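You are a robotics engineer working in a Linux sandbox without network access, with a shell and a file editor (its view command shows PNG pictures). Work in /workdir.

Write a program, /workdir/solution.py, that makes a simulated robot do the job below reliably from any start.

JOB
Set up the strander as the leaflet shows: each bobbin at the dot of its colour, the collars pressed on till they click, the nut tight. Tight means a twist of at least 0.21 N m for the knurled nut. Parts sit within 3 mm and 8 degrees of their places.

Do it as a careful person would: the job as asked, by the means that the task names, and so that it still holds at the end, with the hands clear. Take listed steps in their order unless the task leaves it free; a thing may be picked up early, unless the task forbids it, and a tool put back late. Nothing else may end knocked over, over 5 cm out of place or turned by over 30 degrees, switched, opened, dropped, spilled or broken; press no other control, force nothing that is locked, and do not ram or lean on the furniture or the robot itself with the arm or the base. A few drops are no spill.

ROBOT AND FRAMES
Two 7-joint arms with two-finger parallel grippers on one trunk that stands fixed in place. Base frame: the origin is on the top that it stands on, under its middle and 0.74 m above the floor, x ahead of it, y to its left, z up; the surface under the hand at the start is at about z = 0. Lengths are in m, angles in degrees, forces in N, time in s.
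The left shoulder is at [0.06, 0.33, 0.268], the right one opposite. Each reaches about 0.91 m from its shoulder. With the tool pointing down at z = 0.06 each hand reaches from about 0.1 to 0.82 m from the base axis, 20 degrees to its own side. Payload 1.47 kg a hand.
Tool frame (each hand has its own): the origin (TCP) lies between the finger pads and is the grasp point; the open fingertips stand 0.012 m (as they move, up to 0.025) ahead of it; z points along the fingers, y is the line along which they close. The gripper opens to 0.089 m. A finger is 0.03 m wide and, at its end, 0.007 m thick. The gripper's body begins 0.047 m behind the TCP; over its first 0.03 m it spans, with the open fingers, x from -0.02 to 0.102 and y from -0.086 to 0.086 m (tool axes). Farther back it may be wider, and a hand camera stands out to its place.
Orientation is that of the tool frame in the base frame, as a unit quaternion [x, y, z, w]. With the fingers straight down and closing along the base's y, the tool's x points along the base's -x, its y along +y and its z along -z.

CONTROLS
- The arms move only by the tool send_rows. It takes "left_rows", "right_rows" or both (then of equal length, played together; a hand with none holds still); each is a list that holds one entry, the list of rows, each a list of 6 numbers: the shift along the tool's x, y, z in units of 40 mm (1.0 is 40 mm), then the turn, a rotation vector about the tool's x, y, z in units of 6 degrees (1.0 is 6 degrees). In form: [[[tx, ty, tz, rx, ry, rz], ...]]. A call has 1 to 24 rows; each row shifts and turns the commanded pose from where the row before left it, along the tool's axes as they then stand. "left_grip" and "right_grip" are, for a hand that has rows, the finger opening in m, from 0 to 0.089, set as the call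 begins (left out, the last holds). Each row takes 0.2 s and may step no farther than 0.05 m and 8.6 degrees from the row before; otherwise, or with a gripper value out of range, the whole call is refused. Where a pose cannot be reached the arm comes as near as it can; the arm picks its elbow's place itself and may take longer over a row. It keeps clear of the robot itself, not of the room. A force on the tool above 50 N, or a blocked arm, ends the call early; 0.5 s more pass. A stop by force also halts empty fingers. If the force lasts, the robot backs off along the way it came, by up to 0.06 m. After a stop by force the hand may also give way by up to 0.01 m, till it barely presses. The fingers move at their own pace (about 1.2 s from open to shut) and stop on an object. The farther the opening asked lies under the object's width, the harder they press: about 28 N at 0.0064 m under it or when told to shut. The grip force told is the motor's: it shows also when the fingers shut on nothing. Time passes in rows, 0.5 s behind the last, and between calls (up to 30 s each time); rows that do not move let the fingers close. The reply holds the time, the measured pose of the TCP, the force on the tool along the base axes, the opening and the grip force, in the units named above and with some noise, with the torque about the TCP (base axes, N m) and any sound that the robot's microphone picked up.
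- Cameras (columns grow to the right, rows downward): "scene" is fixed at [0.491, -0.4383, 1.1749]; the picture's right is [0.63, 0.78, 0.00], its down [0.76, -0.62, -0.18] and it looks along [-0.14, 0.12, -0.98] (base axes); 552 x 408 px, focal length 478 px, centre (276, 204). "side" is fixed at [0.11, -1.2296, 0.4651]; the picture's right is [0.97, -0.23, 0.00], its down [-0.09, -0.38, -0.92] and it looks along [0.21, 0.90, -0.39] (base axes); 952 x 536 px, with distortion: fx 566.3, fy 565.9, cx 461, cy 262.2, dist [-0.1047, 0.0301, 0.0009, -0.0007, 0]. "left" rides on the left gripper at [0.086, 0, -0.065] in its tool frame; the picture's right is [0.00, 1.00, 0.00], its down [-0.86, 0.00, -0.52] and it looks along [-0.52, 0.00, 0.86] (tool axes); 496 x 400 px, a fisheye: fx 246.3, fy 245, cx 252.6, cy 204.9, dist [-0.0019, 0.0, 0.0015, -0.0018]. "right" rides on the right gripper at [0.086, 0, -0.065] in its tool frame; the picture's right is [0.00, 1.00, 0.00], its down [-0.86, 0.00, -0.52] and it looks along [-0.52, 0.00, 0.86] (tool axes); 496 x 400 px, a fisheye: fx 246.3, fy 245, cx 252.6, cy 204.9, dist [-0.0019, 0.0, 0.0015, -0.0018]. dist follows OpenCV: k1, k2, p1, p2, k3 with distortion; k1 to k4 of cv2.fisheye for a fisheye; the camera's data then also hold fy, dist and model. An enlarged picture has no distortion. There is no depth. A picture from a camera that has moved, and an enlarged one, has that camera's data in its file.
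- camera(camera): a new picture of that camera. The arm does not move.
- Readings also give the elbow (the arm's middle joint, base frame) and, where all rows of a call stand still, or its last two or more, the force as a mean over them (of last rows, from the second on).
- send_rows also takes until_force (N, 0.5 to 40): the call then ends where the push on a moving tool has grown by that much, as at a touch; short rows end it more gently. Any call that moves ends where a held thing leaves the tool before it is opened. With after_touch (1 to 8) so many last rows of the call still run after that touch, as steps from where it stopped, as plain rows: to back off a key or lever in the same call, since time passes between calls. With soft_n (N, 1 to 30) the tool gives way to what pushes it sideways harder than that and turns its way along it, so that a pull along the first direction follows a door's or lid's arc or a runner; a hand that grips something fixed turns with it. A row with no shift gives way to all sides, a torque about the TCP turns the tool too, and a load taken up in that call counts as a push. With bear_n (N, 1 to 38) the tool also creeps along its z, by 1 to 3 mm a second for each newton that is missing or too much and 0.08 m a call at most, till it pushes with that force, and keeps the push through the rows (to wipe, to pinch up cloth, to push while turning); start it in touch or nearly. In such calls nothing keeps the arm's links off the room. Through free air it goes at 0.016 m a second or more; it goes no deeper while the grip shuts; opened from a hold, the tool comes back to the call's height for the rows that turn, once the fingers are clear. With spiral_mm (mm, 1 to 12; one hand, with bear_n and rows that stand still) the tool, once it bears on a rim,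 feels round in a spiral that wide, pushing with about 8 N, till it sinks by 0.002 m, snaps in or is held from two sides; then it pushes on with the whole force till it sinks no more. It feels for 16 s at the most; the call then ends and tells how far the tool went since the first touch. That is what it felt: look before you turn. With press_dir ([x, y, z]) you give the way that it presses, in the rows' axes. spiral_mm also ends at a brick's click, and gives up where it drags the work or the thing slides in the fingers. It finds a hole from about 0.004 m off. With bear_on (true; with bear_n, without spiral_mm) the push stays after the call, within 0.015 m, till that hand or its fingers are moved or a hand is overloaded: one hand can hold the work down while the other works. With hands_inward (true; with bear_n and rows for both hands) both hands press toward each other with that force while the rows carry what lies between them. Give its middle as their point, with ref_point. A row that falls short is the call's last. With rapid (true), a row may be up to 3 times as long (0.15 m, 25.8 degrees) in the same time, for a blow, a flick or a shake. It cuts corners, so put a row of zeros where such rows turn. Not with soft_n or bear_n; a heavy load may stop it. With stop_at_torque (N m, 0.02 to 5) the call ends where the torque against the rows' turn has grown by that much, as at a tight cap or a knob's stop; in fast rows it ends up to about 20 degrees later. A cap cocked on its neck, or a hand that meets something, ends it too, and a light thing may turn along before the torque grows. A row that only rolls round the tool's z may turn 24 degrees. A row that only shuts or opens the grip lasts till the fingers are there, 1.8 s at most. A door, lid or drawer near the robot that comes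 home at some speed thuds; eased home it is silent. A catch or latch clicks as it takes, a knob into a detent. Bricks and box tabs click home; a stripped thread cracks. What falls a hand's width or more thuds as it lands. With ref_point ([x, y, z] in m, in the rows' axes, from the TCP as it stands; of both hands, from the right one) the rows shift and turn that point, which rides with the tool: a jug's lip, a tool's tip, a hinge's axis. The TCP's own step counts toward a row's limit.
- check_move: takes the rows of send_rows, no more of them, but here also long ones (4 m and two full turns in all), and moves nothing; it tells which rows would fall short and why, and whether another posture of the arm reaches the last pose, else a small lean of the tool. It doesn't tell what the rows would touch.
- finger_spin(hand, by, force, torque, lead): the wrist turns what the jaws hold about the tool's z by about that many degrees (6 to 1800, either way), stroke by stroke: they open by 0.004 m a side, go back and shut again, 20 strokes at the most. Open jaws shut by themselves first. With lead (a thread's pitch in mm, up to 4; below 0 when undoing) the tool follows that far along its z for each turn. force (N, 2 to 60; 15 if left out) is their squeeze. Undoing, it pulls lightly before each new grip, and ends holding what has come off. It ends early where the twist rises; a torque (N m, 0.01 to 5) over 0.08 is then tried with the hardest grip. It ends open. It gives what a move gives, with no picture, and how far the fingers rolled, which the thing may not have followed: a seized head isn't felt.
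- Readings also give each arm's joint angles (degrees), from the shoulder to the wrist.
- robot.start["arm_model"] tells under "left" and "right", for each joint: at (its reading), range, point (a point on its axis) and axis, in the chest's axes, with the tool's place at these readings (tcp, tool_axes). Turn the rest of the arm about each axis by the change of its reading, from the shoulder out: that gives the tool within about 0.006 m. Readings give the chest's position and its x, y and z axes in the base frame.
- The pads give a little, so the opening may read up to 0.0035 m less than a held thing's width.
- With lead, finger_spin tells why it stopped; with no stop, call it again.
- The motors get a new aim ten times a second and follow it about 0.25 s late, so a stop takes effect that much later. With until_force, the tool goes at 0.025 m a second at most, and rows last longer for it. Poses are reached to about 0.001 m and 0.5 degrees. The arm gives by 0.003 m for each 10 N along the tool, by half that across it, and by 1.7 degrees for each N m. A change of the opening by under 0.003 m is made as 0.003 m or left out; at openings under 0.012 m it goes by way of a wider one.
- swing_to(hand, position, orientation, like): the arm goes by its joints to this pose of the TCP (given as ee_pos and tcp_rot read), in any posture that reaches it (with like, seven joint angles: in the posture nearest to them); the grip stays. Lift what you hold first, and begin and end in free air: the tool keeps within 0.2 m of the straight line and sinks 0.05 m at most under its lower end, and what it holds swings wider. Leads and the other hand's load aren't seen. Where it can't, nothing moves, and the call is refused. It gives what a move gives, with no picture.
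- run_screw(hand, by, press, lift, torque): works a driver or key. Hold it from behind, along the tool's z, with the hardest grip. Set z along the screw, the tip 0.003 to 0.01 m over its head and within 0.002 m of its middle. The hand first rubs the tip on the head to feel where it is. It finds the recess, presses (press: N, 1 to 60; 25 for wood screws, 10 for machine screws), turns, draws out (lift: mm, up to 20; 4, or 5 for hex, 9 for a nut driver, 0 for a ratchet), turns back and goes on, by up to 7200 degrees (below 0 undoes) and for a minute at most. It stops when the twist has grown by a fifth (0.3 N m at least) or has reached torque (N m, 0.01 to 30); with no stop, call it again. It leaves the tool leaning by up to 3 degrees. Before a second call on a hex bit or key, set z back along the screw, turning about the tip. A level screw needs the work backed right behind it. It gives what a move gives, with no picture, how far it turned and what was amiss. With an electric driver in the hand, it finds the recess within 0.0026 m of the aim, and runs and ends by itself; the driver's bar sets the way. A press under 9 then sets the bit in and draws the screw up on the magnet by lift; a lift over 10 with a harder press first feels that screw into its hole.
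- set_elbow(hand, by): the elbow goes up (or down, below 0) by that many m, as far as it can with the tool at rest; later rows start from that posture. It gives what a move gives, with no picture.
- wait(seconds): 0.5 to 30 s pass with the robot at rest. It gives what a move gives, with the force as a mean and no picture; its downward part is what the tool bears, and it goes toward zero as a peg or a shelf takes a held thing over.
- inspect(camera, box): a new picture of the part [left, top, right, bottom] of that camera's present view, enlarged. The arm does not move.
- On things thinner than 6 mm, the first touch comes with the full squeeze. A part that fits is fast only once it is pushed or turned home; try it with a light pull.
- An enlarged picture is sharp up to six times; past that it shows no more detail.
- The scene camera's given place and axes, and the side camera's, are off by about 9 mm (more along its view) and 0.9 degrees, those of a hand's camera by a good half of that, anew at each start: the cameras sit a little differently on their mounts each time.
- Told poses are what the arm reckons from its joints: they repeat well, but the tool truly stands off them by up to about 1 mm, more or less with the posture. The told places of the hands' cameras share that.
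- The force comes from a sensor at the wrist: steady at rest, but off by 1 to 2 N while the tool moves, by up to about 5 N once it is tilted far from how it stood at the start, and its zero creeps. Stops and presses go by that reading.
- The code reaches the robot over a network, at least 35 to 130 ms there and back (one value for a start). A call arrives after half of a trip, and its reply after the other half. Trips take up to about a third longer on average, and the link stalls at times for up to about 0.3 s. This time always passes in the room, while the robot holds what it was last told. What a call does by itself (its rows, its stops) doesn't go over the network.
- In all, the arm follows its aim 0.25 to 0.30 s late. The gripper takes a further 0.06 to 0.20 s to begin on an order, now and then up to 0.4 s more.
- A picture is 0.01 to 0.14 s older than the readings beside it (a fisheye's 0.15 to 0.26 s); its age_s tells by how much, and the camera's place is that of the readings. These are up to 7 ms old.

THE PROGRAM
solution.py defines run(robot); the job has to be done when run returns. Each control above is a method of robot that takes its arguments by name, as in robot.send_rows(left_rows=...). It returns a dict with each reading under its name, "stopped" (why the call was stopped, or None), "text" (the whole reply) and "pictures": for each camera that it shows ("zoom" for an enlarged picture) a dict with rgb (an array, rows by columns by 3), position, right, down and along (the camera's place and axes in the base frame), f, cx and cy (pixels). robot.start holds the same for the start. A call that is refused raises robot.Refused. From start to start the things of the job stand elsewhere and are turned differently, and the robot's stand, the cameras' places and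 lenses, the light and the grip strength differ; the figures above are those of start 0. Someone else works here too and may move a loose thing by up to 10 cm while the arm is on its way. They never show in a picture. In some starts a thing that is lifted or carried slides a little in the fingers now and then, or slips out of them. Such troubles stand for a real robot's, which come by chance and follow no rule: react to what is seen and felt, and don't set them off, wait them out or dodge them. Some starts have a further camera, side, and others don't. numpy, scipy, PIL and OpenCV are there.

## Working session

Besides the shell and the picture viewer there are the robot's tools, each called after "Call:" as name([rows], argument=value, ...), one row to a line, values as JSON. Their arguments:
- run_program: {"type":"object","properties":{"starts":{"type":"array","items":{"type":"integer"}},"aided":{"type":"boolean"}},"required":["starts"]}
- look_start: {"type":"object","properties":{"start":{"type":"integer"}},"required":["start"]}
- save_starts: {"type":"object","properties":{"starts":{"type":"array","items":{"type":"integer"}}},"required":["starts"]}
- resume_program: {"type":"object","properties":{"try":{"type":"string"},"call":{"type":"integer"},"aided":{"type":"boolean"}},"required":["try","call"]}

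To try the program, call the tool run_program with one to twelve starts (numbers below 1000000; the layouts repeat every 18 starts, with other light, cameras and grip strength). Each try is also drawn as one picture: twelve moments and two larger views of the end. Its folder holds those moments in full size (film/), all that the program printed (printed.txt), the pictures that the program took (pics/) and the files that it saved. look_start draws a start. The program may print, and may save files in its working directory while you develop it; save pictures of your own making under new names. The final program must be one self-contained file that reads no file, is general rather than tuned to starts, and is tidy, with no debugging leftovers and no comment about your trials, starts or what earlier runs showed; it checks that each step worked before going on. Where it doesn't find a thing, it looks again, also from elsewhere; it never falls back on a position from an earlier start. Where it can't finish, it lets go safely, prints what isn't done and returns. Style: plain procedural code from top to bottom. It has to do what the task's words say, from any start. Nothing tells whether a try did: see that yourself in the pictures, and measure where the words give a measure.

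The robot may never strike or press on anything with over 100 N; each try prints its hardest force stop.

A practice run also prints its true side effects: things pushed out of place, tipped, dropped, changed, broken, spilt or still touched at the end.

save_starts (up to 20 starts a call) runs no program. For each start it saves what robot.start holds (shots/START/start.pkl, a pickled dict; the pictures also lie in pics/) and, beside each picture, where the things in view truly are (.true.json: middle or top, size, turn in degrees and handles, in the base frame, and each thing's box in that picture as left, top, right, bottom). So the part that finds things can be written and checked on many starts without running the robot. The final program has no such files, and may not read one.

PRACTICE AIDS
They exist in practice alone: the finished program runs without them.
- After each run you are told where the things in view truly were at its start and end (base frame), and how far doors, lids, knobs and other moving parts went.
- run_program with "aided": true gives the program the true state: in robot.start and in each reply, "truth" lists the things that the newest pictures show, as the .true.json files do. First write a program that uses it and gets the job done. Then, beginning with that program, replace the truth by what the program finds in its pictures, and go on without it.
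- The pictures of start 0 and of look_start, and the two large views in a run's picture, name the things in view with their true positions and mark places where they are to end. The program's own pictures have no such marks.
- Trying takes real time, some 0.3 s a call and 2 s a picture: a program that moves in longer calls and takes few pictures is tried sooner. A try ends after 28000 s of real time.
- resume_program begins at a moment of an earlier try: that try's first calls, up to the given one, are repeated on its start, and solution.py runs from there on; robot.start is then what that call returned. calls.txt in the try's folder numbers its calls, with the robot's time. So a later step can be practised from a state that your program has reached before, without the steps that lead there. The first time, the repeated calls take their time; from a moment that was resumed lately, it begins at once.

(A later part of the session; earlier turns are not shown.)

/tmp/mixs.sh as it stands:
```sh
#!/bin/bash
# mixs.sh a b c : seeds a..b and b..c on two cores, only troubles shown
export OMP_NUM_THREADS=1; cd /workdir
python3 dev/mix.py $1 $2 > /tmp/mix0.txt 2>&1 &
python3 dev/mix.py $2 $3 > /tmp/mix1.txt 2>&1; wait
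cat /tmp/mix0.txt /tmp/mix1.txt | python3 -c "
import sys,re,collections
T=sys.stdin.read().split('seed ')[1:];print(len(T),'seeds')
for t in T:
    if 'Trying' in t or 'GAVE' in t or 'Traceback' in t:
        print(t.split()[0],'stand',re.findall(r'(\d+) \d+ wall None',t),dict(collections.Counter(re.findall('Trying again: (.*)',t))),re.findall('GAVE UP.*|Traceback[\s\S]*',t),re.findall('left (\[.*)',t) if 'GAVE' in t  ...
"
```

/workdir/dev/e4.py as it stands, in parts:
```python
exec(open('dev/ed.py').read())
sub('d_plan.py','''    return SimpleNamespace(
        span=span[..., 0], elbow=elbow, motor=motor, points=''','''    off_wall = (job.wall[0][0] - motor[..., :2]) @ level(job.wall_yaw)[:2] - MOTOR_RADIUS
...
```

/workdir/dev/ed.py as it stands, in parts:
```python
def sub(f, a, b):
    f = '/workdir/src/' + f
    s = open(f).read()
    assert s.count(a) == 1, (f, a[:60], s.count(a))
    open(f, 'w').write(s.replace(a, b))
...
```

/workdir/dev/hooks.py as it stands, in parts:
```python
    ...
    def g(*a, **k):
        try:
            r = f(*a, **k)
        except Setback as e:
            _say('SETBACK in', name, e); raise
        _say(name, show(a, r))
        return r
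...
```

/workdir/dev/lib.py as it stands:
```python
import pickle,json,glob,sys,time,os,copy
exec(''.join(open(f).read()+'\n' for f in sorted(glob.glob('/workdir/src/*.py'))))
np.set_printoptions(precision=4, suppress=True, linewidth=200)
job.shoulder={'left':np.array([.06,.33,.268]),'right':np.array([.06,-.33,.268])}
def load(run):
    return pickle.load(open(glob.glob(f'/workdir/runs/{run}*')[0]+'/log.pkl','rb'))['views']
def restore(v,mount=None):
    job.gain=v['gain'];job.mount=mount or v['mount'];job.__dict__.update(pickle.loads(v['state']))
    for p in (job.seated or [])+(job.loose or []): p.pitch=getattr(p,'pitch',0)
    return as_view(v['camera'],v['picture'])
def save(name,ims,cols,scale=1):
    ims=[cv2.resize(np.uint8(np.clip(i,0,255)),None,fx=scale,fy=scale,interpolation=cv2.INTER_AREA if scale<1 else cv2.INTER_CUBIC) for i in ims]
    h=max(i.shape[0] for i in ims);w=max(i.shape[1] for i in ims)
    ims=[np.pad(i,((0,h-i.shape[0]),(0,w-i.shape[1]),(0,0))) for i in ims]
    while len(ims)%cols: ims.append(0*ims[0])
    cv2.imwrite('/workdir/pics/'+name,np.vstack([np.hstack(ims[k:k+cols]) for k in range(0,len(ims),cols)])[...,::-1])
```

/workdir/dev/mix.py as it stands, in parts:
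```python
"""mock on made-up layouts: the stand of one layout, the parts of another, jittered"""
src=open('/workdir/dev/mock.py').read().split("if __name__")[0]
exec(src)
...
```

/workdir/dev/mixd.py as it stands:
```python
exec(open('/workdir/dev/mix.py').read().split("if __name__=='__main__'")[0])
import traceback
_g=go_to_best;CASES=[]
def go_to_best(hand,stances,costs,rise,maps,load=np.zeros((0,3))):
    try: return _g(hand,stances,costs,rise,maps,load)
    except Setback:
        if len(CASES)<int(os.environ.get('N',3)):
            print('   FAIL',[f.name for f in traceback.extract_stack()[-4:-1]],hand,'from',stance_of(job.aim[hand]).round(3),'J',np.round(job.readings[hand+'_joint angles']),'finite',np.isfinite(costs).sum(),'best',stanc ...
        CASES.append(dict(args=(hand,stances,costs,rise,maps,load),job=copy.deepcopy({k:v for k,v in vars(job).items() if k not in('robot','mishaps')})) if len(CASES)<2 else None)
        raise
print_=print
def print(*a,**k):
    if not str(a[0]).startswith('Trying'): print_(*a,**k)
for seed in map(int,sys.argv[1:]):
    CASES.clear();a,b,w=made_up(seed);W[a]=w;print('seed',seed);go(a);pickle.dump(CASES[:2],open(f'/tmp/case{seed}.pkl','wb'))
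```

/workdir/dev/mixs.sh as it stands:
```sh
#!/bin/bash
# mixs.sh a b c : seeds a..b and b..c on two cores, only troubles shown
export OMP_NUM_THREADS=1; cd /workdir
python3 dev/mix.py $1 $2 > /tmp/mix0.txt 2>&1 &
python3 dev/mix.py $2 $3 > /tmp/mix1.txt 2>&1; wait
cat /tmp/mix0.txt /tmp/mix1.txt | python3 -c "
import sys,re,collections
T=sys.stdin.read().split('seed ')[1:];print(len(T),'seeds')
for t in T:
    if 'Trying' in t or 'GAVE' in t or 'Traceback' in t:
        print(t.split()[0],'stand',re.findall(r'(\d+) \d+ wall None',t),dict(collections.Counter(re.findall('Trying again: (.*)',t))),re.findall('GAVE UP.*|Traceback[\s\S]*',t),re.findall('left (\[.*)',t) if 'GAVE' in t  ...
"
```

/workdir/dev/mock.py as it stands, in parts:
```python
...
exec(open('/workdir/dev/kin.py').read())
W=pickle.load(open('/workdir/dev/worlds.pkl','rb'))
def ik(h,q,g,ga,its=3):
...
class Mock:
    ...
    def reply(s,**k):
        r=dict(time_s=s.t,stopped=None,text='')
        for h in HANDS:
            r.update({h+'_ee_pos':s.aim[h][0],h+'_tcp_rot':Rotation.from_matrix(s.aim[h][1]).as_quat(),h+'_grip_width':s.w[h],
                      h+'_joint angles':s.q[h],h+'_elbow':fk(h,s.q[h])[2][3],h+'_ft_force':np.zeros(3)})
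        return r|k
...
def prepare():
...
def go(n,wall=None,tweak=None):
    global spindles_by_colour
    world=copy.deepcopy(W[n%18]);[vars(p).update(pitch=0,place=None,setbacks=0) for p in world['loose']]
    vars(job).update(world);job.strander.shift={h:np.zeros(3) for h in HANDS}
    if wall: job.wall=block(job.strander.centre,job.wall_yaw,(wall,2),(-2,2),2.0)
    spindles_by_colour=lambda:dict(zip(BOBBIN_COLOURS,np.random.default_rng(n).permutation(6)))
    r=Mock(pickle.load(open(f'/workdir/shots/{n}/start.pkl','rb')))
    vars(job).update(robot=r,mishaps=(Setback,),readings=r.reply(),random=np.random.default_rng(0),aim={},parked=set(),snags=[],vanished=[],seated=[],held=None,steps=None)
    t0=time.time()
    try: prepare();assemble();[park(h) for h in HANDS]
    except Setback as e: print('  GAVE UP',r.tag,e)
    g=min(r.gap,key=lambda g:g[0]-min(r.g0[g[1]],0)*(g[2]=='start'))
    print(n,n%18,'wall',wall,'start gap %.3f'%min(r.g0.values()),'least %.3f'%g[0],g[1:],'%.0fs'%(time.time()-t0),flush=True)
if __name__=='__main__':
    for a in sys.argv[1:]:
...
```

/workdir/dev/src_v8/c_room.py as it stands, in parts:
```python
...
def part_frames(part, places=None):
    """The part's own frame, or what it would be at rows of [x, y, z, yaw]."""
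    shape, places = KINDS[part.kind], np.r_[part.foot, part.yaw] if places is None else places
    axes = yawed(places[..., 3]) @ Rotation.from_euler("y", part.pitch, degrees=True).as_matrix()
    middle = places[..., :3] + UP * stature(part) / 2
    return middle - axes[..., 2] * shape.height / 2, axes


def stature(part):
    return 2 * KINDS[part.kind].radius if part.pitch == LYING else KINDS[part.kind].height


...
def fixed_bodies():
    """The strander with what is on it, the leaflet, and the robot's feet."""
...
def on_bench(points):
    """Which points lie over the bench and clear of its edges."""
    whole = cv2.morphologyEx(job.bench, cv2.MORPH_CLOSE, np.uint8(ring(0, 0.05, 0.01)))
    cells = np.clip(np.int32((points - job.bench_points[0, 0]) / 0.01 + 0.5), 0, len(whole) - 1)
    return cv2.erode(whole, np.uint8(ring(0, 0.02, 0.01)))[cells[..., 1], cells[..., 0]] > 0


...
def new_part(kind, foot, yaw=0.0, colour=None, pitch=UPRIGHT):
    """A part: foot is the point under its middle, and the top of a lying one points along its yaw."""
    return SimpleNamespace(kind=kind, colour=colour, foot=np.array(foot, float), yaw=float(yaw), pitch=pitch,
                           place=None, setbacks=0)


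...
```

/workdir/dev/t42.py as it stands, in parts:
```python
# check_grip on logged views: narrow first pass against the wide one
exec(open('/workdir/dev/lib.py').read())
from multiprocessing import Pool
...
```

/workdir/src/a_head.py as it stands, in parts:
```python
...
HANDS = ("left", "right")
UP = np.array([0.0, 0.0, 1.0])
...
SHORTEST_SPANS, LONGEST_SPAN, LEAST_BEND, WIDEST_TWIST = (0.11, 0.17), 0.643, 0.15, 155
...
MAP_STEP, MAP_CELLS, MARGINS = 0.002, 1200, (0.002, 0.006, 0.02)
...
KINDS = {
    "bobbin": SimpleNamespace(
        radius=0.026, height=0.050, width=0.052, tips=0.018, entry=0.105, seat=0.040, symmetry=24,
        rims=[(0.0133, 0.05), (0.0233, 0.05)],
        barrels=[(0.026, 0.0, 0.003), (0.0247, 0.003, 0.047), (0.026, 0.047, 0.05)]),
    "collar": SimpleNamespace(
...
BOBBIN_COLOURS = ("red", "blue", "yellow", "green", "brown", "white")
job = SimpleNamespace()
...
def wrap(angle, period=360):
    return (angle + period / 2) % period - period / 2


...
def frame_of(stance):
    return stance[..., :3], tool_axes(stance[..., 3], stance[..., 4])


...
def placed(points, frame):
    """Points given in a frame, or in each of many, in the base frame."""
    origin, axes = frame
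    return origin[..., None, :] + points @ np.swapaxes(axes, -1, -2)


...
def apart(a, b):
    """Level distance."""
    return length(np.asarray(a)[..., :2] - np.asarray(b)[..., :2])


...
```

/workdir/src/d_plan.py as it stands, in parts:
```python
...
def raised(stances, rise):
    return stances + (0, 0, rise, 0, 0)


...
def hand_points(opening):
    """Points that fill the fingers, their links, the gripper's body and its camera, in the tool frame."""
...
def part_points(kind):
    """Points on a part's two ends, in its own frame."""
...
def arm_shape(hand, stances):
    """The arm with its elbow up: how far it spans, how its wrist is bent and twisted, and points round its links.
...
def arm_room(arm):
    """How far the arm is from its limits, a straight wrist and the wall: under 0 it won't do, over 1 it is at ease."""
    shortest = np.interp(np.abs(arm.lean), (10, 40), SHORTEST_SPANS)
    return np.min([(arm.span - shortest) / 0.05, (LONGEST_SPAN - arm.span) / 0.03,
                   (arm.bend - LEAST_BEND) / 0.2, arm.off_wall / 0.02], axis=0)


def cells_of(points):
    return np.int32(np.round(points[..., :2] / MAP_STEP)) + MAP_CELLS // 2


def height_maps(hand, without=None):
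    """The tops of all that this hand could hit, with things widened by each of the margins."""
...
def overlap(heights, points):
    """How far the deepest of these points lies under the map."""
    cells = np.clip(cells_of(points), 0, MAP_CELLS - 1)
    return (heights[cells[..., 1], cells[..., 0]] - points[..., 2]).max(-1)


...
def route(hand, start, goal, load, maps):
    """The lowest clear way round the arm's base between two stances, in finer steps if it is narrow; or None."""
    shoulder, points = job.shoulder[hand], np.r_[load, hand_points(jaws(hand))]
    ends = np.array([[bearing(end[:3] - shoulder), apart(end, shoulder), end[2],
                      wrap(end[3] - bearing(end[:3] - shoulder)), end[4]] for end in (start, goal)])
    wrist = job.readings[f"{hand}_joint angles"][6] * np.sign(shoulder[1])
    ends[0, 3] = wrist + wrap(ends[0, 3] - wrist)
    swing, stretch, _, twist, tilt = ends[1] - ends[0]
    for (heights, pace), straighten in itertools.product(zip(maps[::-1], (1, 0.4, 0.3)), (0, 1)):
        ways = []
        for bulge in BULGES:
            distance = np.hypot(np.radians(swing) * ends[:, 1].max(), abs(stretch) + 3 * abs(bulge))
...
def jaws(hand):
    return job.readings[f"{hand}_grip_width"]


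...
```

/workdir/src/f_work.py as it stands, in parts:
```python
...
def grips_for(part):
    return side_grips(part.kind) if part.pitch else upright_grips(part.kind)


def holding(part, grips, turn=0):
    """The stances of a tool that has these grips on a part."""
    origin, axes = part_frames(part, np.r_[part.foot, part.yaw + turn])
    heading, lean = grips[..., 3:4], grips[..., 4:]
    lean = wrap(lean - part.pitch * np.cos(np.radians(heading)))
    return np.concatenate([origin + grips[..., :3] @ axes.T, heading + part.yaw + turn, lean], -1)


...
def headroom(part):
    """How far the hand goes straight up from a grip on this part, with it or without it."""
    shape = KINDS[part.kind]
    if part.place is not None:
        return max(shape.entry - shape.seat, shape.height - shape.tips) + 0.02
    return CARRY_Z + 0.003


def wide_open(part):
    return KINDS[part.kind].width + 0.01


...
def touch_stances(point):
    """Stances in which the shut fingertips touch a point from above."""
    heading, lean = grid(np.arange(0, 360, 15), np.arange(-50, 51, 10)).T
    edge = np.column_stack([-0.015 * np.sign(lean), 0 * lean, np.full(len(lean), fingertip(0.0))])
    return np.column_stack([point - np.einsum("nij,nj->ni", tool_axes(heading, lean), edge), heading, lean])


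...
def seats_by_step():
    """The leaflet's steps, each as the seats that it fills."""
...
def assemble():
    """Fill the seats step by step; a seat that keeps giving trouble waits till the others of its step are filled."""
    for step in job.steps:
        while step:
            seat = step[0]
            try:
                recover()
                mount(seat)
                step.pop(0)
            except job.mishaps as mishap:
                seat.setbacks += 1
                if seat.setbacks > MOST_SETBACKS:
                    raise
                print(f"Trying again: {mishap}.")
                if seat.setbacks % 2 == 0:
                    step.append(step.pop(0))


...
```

```bash
cd /workdir; sed -i "s/python3 -c \"/python3 -W ignore -c \"/" dev/mixs.sh; cat > dev/dead.py <<'E'
"""where on the bench can a single part not be fetched (mock)"""
exec(open('/workdir/dev/mock.py').read().split("if __name__")[0])
import io
from multiprocessing import Pool
n=int(sys.argv[1]);kind=sys.argv[2];xs=np.arange(*map(float,sys.argv[3].split(':')));ys=np.arange(*map(float,sys.argv[4].split(':')))
world=copy.deepcopy(W[n]);world['loose']=[];vars(job).update(world);job.strander.shift={h:np.zeros(3) for h in HANDS}
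spindles_by_colour=lambda:dict(zip(BOBBIN_COLOURS,range(6)))
r=Mock(pickle.load(open(f'/workdir/shots/{n}/start.pkl','rb')))
vars(job).update(robot=r,mishaps=(Setback,),readings=r.reply(),random=np.random.default_rng(0),aim={},parked=set(),snags=[],seated=[],held=None,steps=None)
prepare();k=list(KINDS).index(kind);job.seated=sum(job.steps[:k],[]);job.steps=[job.steps[k][:1]]
base=copy.deepcopy(vars(job))
H=np.zeros((MAP_CELLS,MAP_CELLS),np.float32)
for plan_,top in fixed_bodies(): cv2.fillConvexPoly(H,cells_of(plan_),1.0);cv2.polylines(H,[cells_of(plan_)],True,1.0,8)
def work(xy):
    vars(job).update(copy.deepcopy(base));p=new_part(kind,(*xy,0),colour=job.steps[0][0].colour);pts=placed(part_points(kind),part_frames(p))
    if overlap(H,pts)>0: return '#'
    if not on_bench(p.foot[None])[0]: return ' '
    job.loose=[p];seat=job.steps[0][0]
    try:
        with contextlib.redirect_stdout(io.StringIO()): assemble()
    except Setback as e: return 'W' if 'way' in str(e) else 'X'
    return str(seat.setbacks) if seat.setbacks else '.'
with Pool(2) as p: R=np.array(p.map(work,[(x,y) for x in xs[::-1] for y in ys[::-1]],1)).reshape(len(xs),-1)
print('stand',n,kind,'y from %.2f to %.2f'%(ys[-1],ys[0]))
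for x,row in zip(xs[::-1],R): print('%5.2f'%x,' '.join(row))
E
export OMP_NUM_THREADS=1; time timeout 570 python3 dev/dead.py 12 collar 0.0:0.27:0.025 -0.5:-0.1:0.025
```

```text
stand 12 collar y from -0.12 to -0.50
 0.25 # # # # # # # # # # # # # . . .
 0.23 .   # # # # # # #   . . . . . .
 0.20 . . . # # # # # . . . . . . . .
 0.18 . . . . . . . . . . . . . . . .
 0.15 . . . . . . . X X X . . . . . .
 0.12 . . . . . . # # # # # . . . . .
 0.10 . . . . . X # # # # # # . . . .
 0.08 . . . . . # # # # # # # . . . .
 0.05 . . . .   # # # # # # # . . . .
 0.03 . . .       # # # # # # . . . .
 0.00 . .         # # # # #       . .
real	1m2.619s
user	1m52.334s
sys	0m7.869s
```

```bash
cd /workdir; export OMP_NUM_THREADS=1; time timeout 570 python3 dev/dead.py 15 collar 0.0:0.5:0.03 -0.45:-0.05:0.03;  timeout 300 python3 dev/dead.py 7 die 0.0:0.26:0.03 -0.42:0.43:0.03
```

```text
stand 15 collar y from -0.06 to -0.45
 0.48 # # # . . . # # # # # # # #
 0.45 # # # . . . # # # # # # # #
 0.42 # # . . . . # # # # # # #  
 0.39 # # . . . . # # # # # # #  
 0.36 . . . . . . # # # # # # #  
 0.33 . . . . . . # # # # # # #  
 0.30 . . . . . . # # # # # # #  
 0.27 . . . . . . # # # # # # #  
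 0.24 . . . . . . . . X X X      
 0.21 . . . . . . . . W X X      
 0.18 . . . . . . . . W X        
 0.15 . . . . . . .              
 0.12 . . . . .     # # # # #    
 0.09 . . . .       # # # # #    
 0.06 . . . .       # # # # #    
 0.03 # .           # # # # #    
 0.00 #             # # # # #    
stand 7 die y from 0.42 to -0.42
 0.24 . . . . . . . # # # # # # # # # # # # . . . . . . . . . .
 0.21 . . . . . . . . . . # # # # # # . . . . . . . . . . . . .
 0.18 . . . . . . . . . . . . . . . . . . . . . . . . . . . . .
 0.15 . . . X . . . . . . . . . . . . . . . . . . . . . X . . .
 0.12   # # # # # . . . . . . . . . . . . . . . . . # # # # # .
 0.09   # # # # # . . . . . . . . . . . . . . . . . # # # # #  
 0.06   # # # # # X . . . . . . # # # . . . . . . X # # # # #  
 0.03   # # # # # . . . . . . # # # # # . . . . . . # # # # #  
 0.00   # # # # # . . . . . . # # # # # . . . . .   # # # # #  
real	3m12.133s
user	6m4.544s
sys	0m9.182s
```

```bash
cd /workdir; dev/mixs.sh 120 200 280
```

```text
Still running in the background as job /tmp/bash_jobs.1000/c4ee29b16573 (pid 12620).
```

```bash
grep -c seed /tmp/mix0.txt /tmp/mix1.txt; tail -n2 /tmp/mix0.txt /tmp/mix1.txt | cut -c1-200; ps aux --sort=-%cpu | head -5 | cut -c1-150
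```

```text
/tmp/mix0.txt:75
/tmp/mix1.txt:80
==> /tmp/mix0.txt <==
seed 193 parts 9 11 11 wall None start gap 0.614 least 0.434 ('left', 'start', array([ 32.,  52.,  50.,  56., -22.,  73., -51.])) 16s
seed 194 parts 15 16 16 wall None start gap 0.590 least 0.453 ('right', 'start', array([  36.,   45.,   45.,   75.,  -32.,   72., -113.])) 18s

==> /tmp/mix1.txt <==
seed 278 parts 12 9 9 wall None start gap 0.589 least 0.426 ('left', 'plate', array([ 36.,  52.,  -2.,  71.,   2.,  56., -32.])) 17s
seed 279 parts 0 10 10 wall None start gap 0.669 least 0.432 ('left', 'die', array([ 35.,  49.,  22.,  81., -20.,  54.,  16.])) 19s
USER       PID %CPU %MEM    VSZ   RSS TTY      STAT START   TIME COMMAND
root      4647  0.5  0.0      0     0 ?        I    08:26   4:31 [kdamond.0]
root         1  0.5  0.3  68076 14592 ?        S<Ll 05:00   5:26 /process_api --firecracker-init --addr 0.0.0.0:2024 --max-ws-buffer-size 32768 --bloc
```

```bash
sleep 100; cat /tmp/bash_jobs.1000/c4ee29b16573/stdout | cut -c1-330
```

```text
160 seeds
126 stand ['15'] {'no hand can get at the nut.': 8} ['GAVE UP nut no hand can get at the nut'] ["[('bridge', [0.222, 0.222], 44), ('die', [0.343, -0.127], 126), ('nut', [0.2, -0.331], 232)]"]
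127 stand ['9'] {'the right hand finds no way.': 1} [] 
150 stand ['15'] {'the right hand finds no way.': 8} ['GAVE UP nut the right hand finds no way'] ["[('bridge', [0.246, 0.165], 120), ('die', [0.356, -0.144], 281), ('nut', [0.211, -0.299], 153)]"]
162 stand ['15'] {'the right hand finds no way.': 8} ['GAVE UP plate the right hand finds no way'] ["[('bridge', [0.222, 0.242], 212), ('die', [0.149, -0.079], 252), ('nut', [0.086, -0.128], 238)]"]
167 stand ['13'] {'no hand can get at the collar.': 8} ['GAVE UP collar no hand can get at the collar'] ["[('bridge', [0.317, -0.732], 56), ('plate', [0.483, -0.448], 318), ('die', [0.318, -0.62], 34), ('collar', [0.162, -0.298], 119), ('nut', [0.49, -0.552], 272)]"]
198 stand ['15'] {'no hand can get at the yellow bobbin.': 2} [] 
204 stand ['15'] {'no hand can get at the nut.': 8} ['GAVE UP nut no hand can get at the nut'] ["[('bridge', [0.092, 0.052], 150), ('die', [0.187, 0.075], 210), ('nut', [0.202, -0.316], 262)]"]
206 stand ['9'] {'the right hand finds no way.': 1} [] 
225 stand ['15'] {'no hand can get at the yellow bobbin.': 8} ['GAVE UP yellow bobbin no hand can get at the yellow bobbin'] ["[('bridge', [0.484, 0.137], 27), ('yellow bobbin', [0.876, -0.008], 244), ('plate', [0.323, -0.131], 164), ('die', [0.141, -0.183], 69), ('collar', [0.232, -0.124], 262), ('collar', [0.293, 0.031], 143),
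264 stand ['15'] {'no hand can get at the yellow bobbin.': 8} ['GAVE UP yellow bobbin no hand can get at the yellow bobbin'] ["[('bridge', [0.111, 0.124], 12), ('yellow bobbin', [0.883, -0.02], 105), ('plate', [0.342, -0.149], 119), ('die', [0.207, -0.204], 288), ('collar', [0.366, 0.103], 339), ('collar', [0.409, 0.14], 336), (
265 stand ['13'] {'no hand can get at the bridge.': 8} ['GAVE UP bridge no hand can get at the bridge'] ["[('bridge', [0.167, -0.311], 88), ('die', [0.184, -0.628], 62)]"]
```

```bash
cd /workdir; export OMP_NUM_THREADS=1; N=6 python3 dev/mixd.py 162 127 206 2>&1 | grep -v "wall None" | sed 's/array//g;s/  */ /g;s/\[ /[/g;s/ \]/]/g' | cut -c1-260
```

```text
seed 162
 FAIL ['fill', 'set_down', 'carry'] right from [0.204 -0.223 0.101 76.26 -42.] J [86. -11. -32. 153. -19. 78. -8.] finite 1 best [0.592 0.25 0.036 540. -42.] 1.0 (([0.202, -0.232, 0.]), 196, ([-0.004, -0.007, 0.036, 240. , -42.]))
 FAIL ['recover', 'set_down', 'carry'] right from [0.204 -0.223 0.101 76.26 -42.] J [86. -11. -32. 153. -19. 78. -8.] finite 1 best [0.204 -0.223 0.036 76.26 -42.] 1.1 (([0.202, -0.232, 0.]), -164, ([-0.004, -0.007, 0.036, 240. , -42.]))
 FAIL ['recover', 'set_down', 'carry'] right from [0.204 -0.223 0.101 76.26 -42.] J [86. -11. -32. 153. -19. 78. -8.] finite 1 best [0.204 -0.223 0.036 76.26 -42.] 4.1 (([0.202, -0.232, 0.]), -164, ([-0.004, -0.007, 0.036, 240. , -42.]))
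 FAIL ['recover', 'set_down', 'carry'] right from [0.204 -0.223 0.101 76.26 -42.] J [86. -11. -32. 153. -19. 78. -8.] finite 1 best [0.204 -0.223 0.036 76.26 -42.] 7.1 (([0.202, -0.232, 0.]), -164, ([-0.004, -0.007, 0.036, 240. , -42.]))
 FAIL ['recover', 'set_down', 'carry'] right from [0.204 -0.223 0.101 76.26 -42.] J [86. -11. -32. 153. -19. 78. -8.] finite 1 best [0.204 -0.223 0.036 76.26 -42.] 10.1 (([0.202, -0.232, 0.]), -164, ([-0.004, -0.007, 0.036, 240. , -42.]))
 FAIL ['recover', 'set_down', 'carry'] right from [0.204 -0.223 0.101 76.26 -42.] J [86. -11. -32. 153. -19. 78. -8.] finite 1 best [0.204 -0.223 0.036 76.26 -42.] 13.1 (([0.202, -0.232, 0.]), -164, ([-0.004, -0.007, 0.036, 240. , -42.]))
 GAVE UP plate the right hand finds no way
seed 127
 FAIL ['fill', 'put_on', 'carry'] right from [0.05 -0.138 0.094 197.133 10.] J [84. -47. 0. 177. 12. 54. -120.] finite 1 best [0.325 0.246 0.214 450. 10.] 0.3 (([0.046, -0.139, 0.]), 17, ([0.004, -0. , 0.029, 180. , 10.]))
seed 206
 FAIL ['fill', 'put_on', 'carry'] right from [0.12 0.059 0.092 154.208 0.] J [44. -1. 37. 143. 1. 38. -74.] finite 1 best [0.325 0.25 0.212 450. 0.] 0.2 (([0.12 , 0.059, 0.]), 334, ([0. , 0. , 0.027, 180. , 0.]))
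```

```bash
cd /workdir; cat > /tmp/e5.py <<'E'
exec(open('/workdir/dev/ed.py').read())
sub('d_plan.py', '''    shoulder, points = job.shoulder[hand], np.r_[load, hand_points(jaws(hand))]
''', '''    if apart(start, goal) < 0.002 and np.abs(wrap(goal[3:] - start[3:])).max() < 1:
        return np.array([goal, goal])
    shoulder, points = job.shoulder[hand], np.r_[load, hand_points(jaws(hand))]
''')
E
python3 /tmp/e5.py; export OMP_NUM_THREADS=1; N=9 python3 dev/mixd.py 162 2>&1 | grep -v "wall None" | sed 's/array//g;s/  */ /g;s/\[ /[/g;s/ \]/]/g' | cut -c1-230
```

```text
seed 162
 FAIL ['fill', 'set_down', 'carry'] right from [0.204 -0.223 0.101 76.26 -42.] J [86. -11. -32. 153. -19. 78. -8.] finite 1 best [0.592 0.25 0.036 540. -42.] 1.0 (([0.202, -0.232, 0.]), 196, ([-0.004, -0.007, 0.036, 240. , -42.]))
 FAIL ['fill', 'set_down', 'carry'] right from [0.204 -0.223 0.101 76.26 -42.] J [87. -11. -32. 153. -19. 78. -8.] finite 1 best [0.454 0.293 0.036 300. -42.] 0.5 (([0.202, -0.232, 0.]), -164, ([-0.004, -0.007, 0.036, 240. , -42.]
 FAIL ['fill', 'set_down', 'carry'] right from [0.204 -0.223 0.101 76.26 -42.] J [88. -12. -34. 153. -19. 78. -8.] finite 1 best [0.542 0.3 0.036 540. -42.] 2.7 (([0.202, -0.232, 0.]), -164, ([-0.004, -0.007, 0.036, 240. , -42.]))
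 FAIL ['fill', 'set_down', 'carry'] right from [0.204 -0.223 0.101 76.26 -42.] J [87. -11. -32. 153. -19. 78. -8.] finite 1 best [0.454 0.293 0.036 300. -42.] 3.5 (([0.202, -0.232, 0.]), -164, ([-0.004, -0.007, 0.036, 240. , -42.]
 FAIL ['fill', 'set_down', 'carry'] right from [0.204 -0.223 0.101 76.26 -42.] J [88. -11. -34. 153. -19. 78. -8.] finite 1 best [0.592 0.25 0.036 540. -42.] 4.0 (([0.202, -0.232, 0.]), -164, ([-0.004, -0.007, 0.036, 240. , -42.])
 FAIL ['fill', 'set_down', 'carry'] right from [0.204 -0.223 0.101 76.26 -42.] J [87. -11. -32. 153. -19. 78. -8.] finite 1 best [0.542 0.3 0.036 540. -42.] 5.7 (([0.202, -0.232, 0.]), -164, ([-0.004, -0.007, 0.036, 240. , -42.]))
 FAIL ['fill', 'set_down', 'carry'] right from [0.204 -0.223 0.101 76.26 -42.] J [88. -11. -33. 153. -19. 78. -8.] finite 1 best [0.454 0.293 0.036 300. -42.] 6.5 (([0.202, -0.232, 0.]), -164, ([-0.004, -0.007, 0.036, 240. , -42.]
 FAIL ['fill', 'set_down', 'carry'] right from [0.204 -0.223 0.101 76.26 -42.] J [86. -11. -32. 153. -19. 78. -8.] finite 1 best [0.592 0.25 0.036 540. -42.] 7.0 (([0.202, -0.232, 0.]), -164, ([-0.004, -0.007, 0.036, 240. , -42.])
 FAIL ['fill', 'set_down', 'carry'] right from [0.204 -0.223 0.101 76.26 -42.] J [87. -11. -33. 153. -19. 78. -8.] finite 1 best [0.542 0.3 0.036 540. -42.] 8.7 (([0.202, -0.232, 0.]), -164, ([-0.004, -0.007, 0.036, 240. , -42.]))
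 GAVE UP plate the right hand finds no way
```

```bash
cd /workdir; cat > dev/nook.py <<'E'
exec(open('/workdir/dev/lib.py').read())
W=pickle.load(open('/workdir/dev/worlds.pkl','rb'))
def setup(n,kind,xy,yaw=0):
    global spindles_by_colour
    vars(job).update(copy.deepcopy(W[n]));job.snags=[];job.seated=[]
    spindles_by_colour=lambda:dict(zip(BOBBIN_COLOURS,range(6)))
    job.seated=sum(seats_by_step()[:list(KINDS).index(kind)],[]);p=new_part(kind,(*xy,0),yaw);job.loose=[p];return p
def why(hand,stances,opening,rise,maps):
    ok=np.ones(len(stances),bool);r=[]
    for h in (0,rise):
        arm=arm_shape(hand,raised(stances,h))
        ok&=(arm_room(arm)>=0)&(np.abs(arm.twist)<WIDEST_TWIST);r.append(ok.sum())
        ok&=overlap(maps[-1],arm.points)<=0;r.append(ok.sum())
    P=placed(hand_points(opening),frame_of(stances[ok]))
    o=overlap(maps[0],P) if ok.any() else np.zeros(0)
    return r,(o<=-0.001).sum(),np.sort(o)[:3].round(3),stances[ok][np.argsort(o)[:1]].round(3)
if __name__=='__main__':
  for n,kind,xy,yaw in ((12,'collar',(0.162,-0.306),0),(12,'die',(0.162,-0.306),0),(13,'bridge',(0.167,-0.311),88),(15,'nut',(0.2,-0.32),0)):
    p=setup(n,kind,xy,yaw);print(n,kind)
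    for hand in HANDS:
        maps=height_maps(hand,p);g,pr=grips_for(p)
        print('  ',hand,'grip',*why(hand,holding(p,g[np.isfinite(pr)]),wide_open(p),headroom(p),maps))
        print('  ',hand,'touch',*why(hand,touch_stances(p.foot+stature(p)*UP),0,0.05,maps))
E
python3 dev/nook.py | sed 's/np.int64//g;s/  */ /g'
```

```text
12 collar
 left grip [(519), (16), (16), (16)] 0 [1.996 1.996 1.996] [[ 0.174 -0.306 0.033 0. -42. ]]
 left touch [(172), (8), (8), (8)] 0 [1.984 1.984 1.984] [[ 0.166 -0.306 0.044 0. -40. ]]
 right grip [(99), (36), (36), (36)] 0 [0.039 0.039 0.043] [[ 0.169 -0.304 0.033 15. -30. ]]
 right touch [(36), (19), (19), (19)] 0 [0.023 0.045 0.048] [[ 0.164 -0.302 0.044 60. -40. ]]
12 die
 left grip [(466), (0), (0), (0)] 0 [] []
 left touch [(172), (2), (2), (2)] 0 [1.979 1.979] [[ 0.165 -0.303 0.049 45. -40. ]]
 right grip [(80), (13), (13), (13)] 0 [0.144 0.144 0.144] [[ 0.167 -0.301 0.04 45. -30. ]]
 right touch [(36), (16), (16), (16)] 0 [0.02 0.052 0.057] [[ 0.164 -0.302 0.049 60. -40. ]]
13 bridge
 left grip [(78), (0), (0), (0)] 0 [] []
 left touch [(170), (8), (8), (8)] 0 [1.985 1.985 1.985] [[ 0.171 -0.311 0.043 0. -40. ]]
 right grip [(4), (4), (4), (4)] 0 [0.166 0.166 0.27 ] [[ 0.167 -0.3 0.031 268. 42. ]]
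 right touch [(36), (22), (22), (22)] 1 [-0.008 0.013 0.051] [[ 0.166 -0.311 0.044 330. -30. ]]
15 nut
 left grip [(589), (26), (26), (26)] 0 [1.989 1.989 1.992] [[ 0.213 -0.307 0.035 45. -20. ]]
 left touch [(159), (14), (14), (14)] 0 [1.979 1.979 1.979] [[ 0.208 -0.316 0.048 30. -50. ]]
 right grip [(11), (7), (2), (2)] 0 [0.067 0.074] [[ 0.204 -0.304 0.033 255. 55. ]]
 right touch [(8), (8), (0), (0)] 0 [] []
```

```bash
cd /workdir; cat > /tmp/e6.py <<'E'
exec(open('/workdir/dev/ed.py').read())
sub('f_work.py', '''    except job.mishaps as mishap:
        undone =''', '''    except (*job.mishaps, ValueError, cv2.error) as mishap:
        undone =''')
E
python3 /tmp/e6.py; cat >> dev/hooks.py <<'E'
def _loud(f):
    def g():
        try: return f()
        except (ValueError, cv2.error):
            print(_tb.format_exc()[-1500:]); raise
    return g
prepare, assemble = _loud(prepare), _loud(assemble)
E
dev/dbg.sh; awk 'length>120' src/*.py; export OMP_NUM_THREADS=1; (python3 dev/mock.py 0 1 2 3 4 5 6 7 8 > /tmp/a.txt 2>&1 &) ; python3 dev/mock.py 9 10 11 12 13 14 15 16 17 2>&1 | cut -c1-50; sleep 10; cut -c1-50 /tmp/a.txt
```

```text
1920 solution.py
9 9 wall None start gap 0.589 least 0.441 ('left',
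10 10 wall None start gap 0.669 least 0.444 ('left
11 11 wall None start gap 0.614 least 0.434 ('left
12 12 wall None start gap 0.566 least 0.435 ('left
13 13 wall None start gap 0.568 least 0.409 ('righ
14 14 wall None start gap 0.647 least 0.460 ('left
15 15 wall None start gap 0.168 least 0.029 ('righ
16 16 wall None start gap 0.590 least 0.453 ('righ
17 17 wall None start gap 0.648 least 0.433 ('left
0 0 wall None start gap 0.592 least 0.434 ('left',
1 1 wall None start gap 0.602 least 0.435 ('left',
2 2 wall None start gap 0.644 least 0.466 ('left',
3 3 wall None start gap 0.572 least 0.454 ('right'
4 4 wall None start gap 0.603 least 0.428 ('left',
5 5 wall None start gap 0.647 least 0.422 ('left',
6 6 wall None start gap 0.604 least 0.435 ('left',
7 7 wall None start gap 0.643 least 0.457 ('left',
8 8 wall None start gap 0.640 least 0.438 ('left',
```

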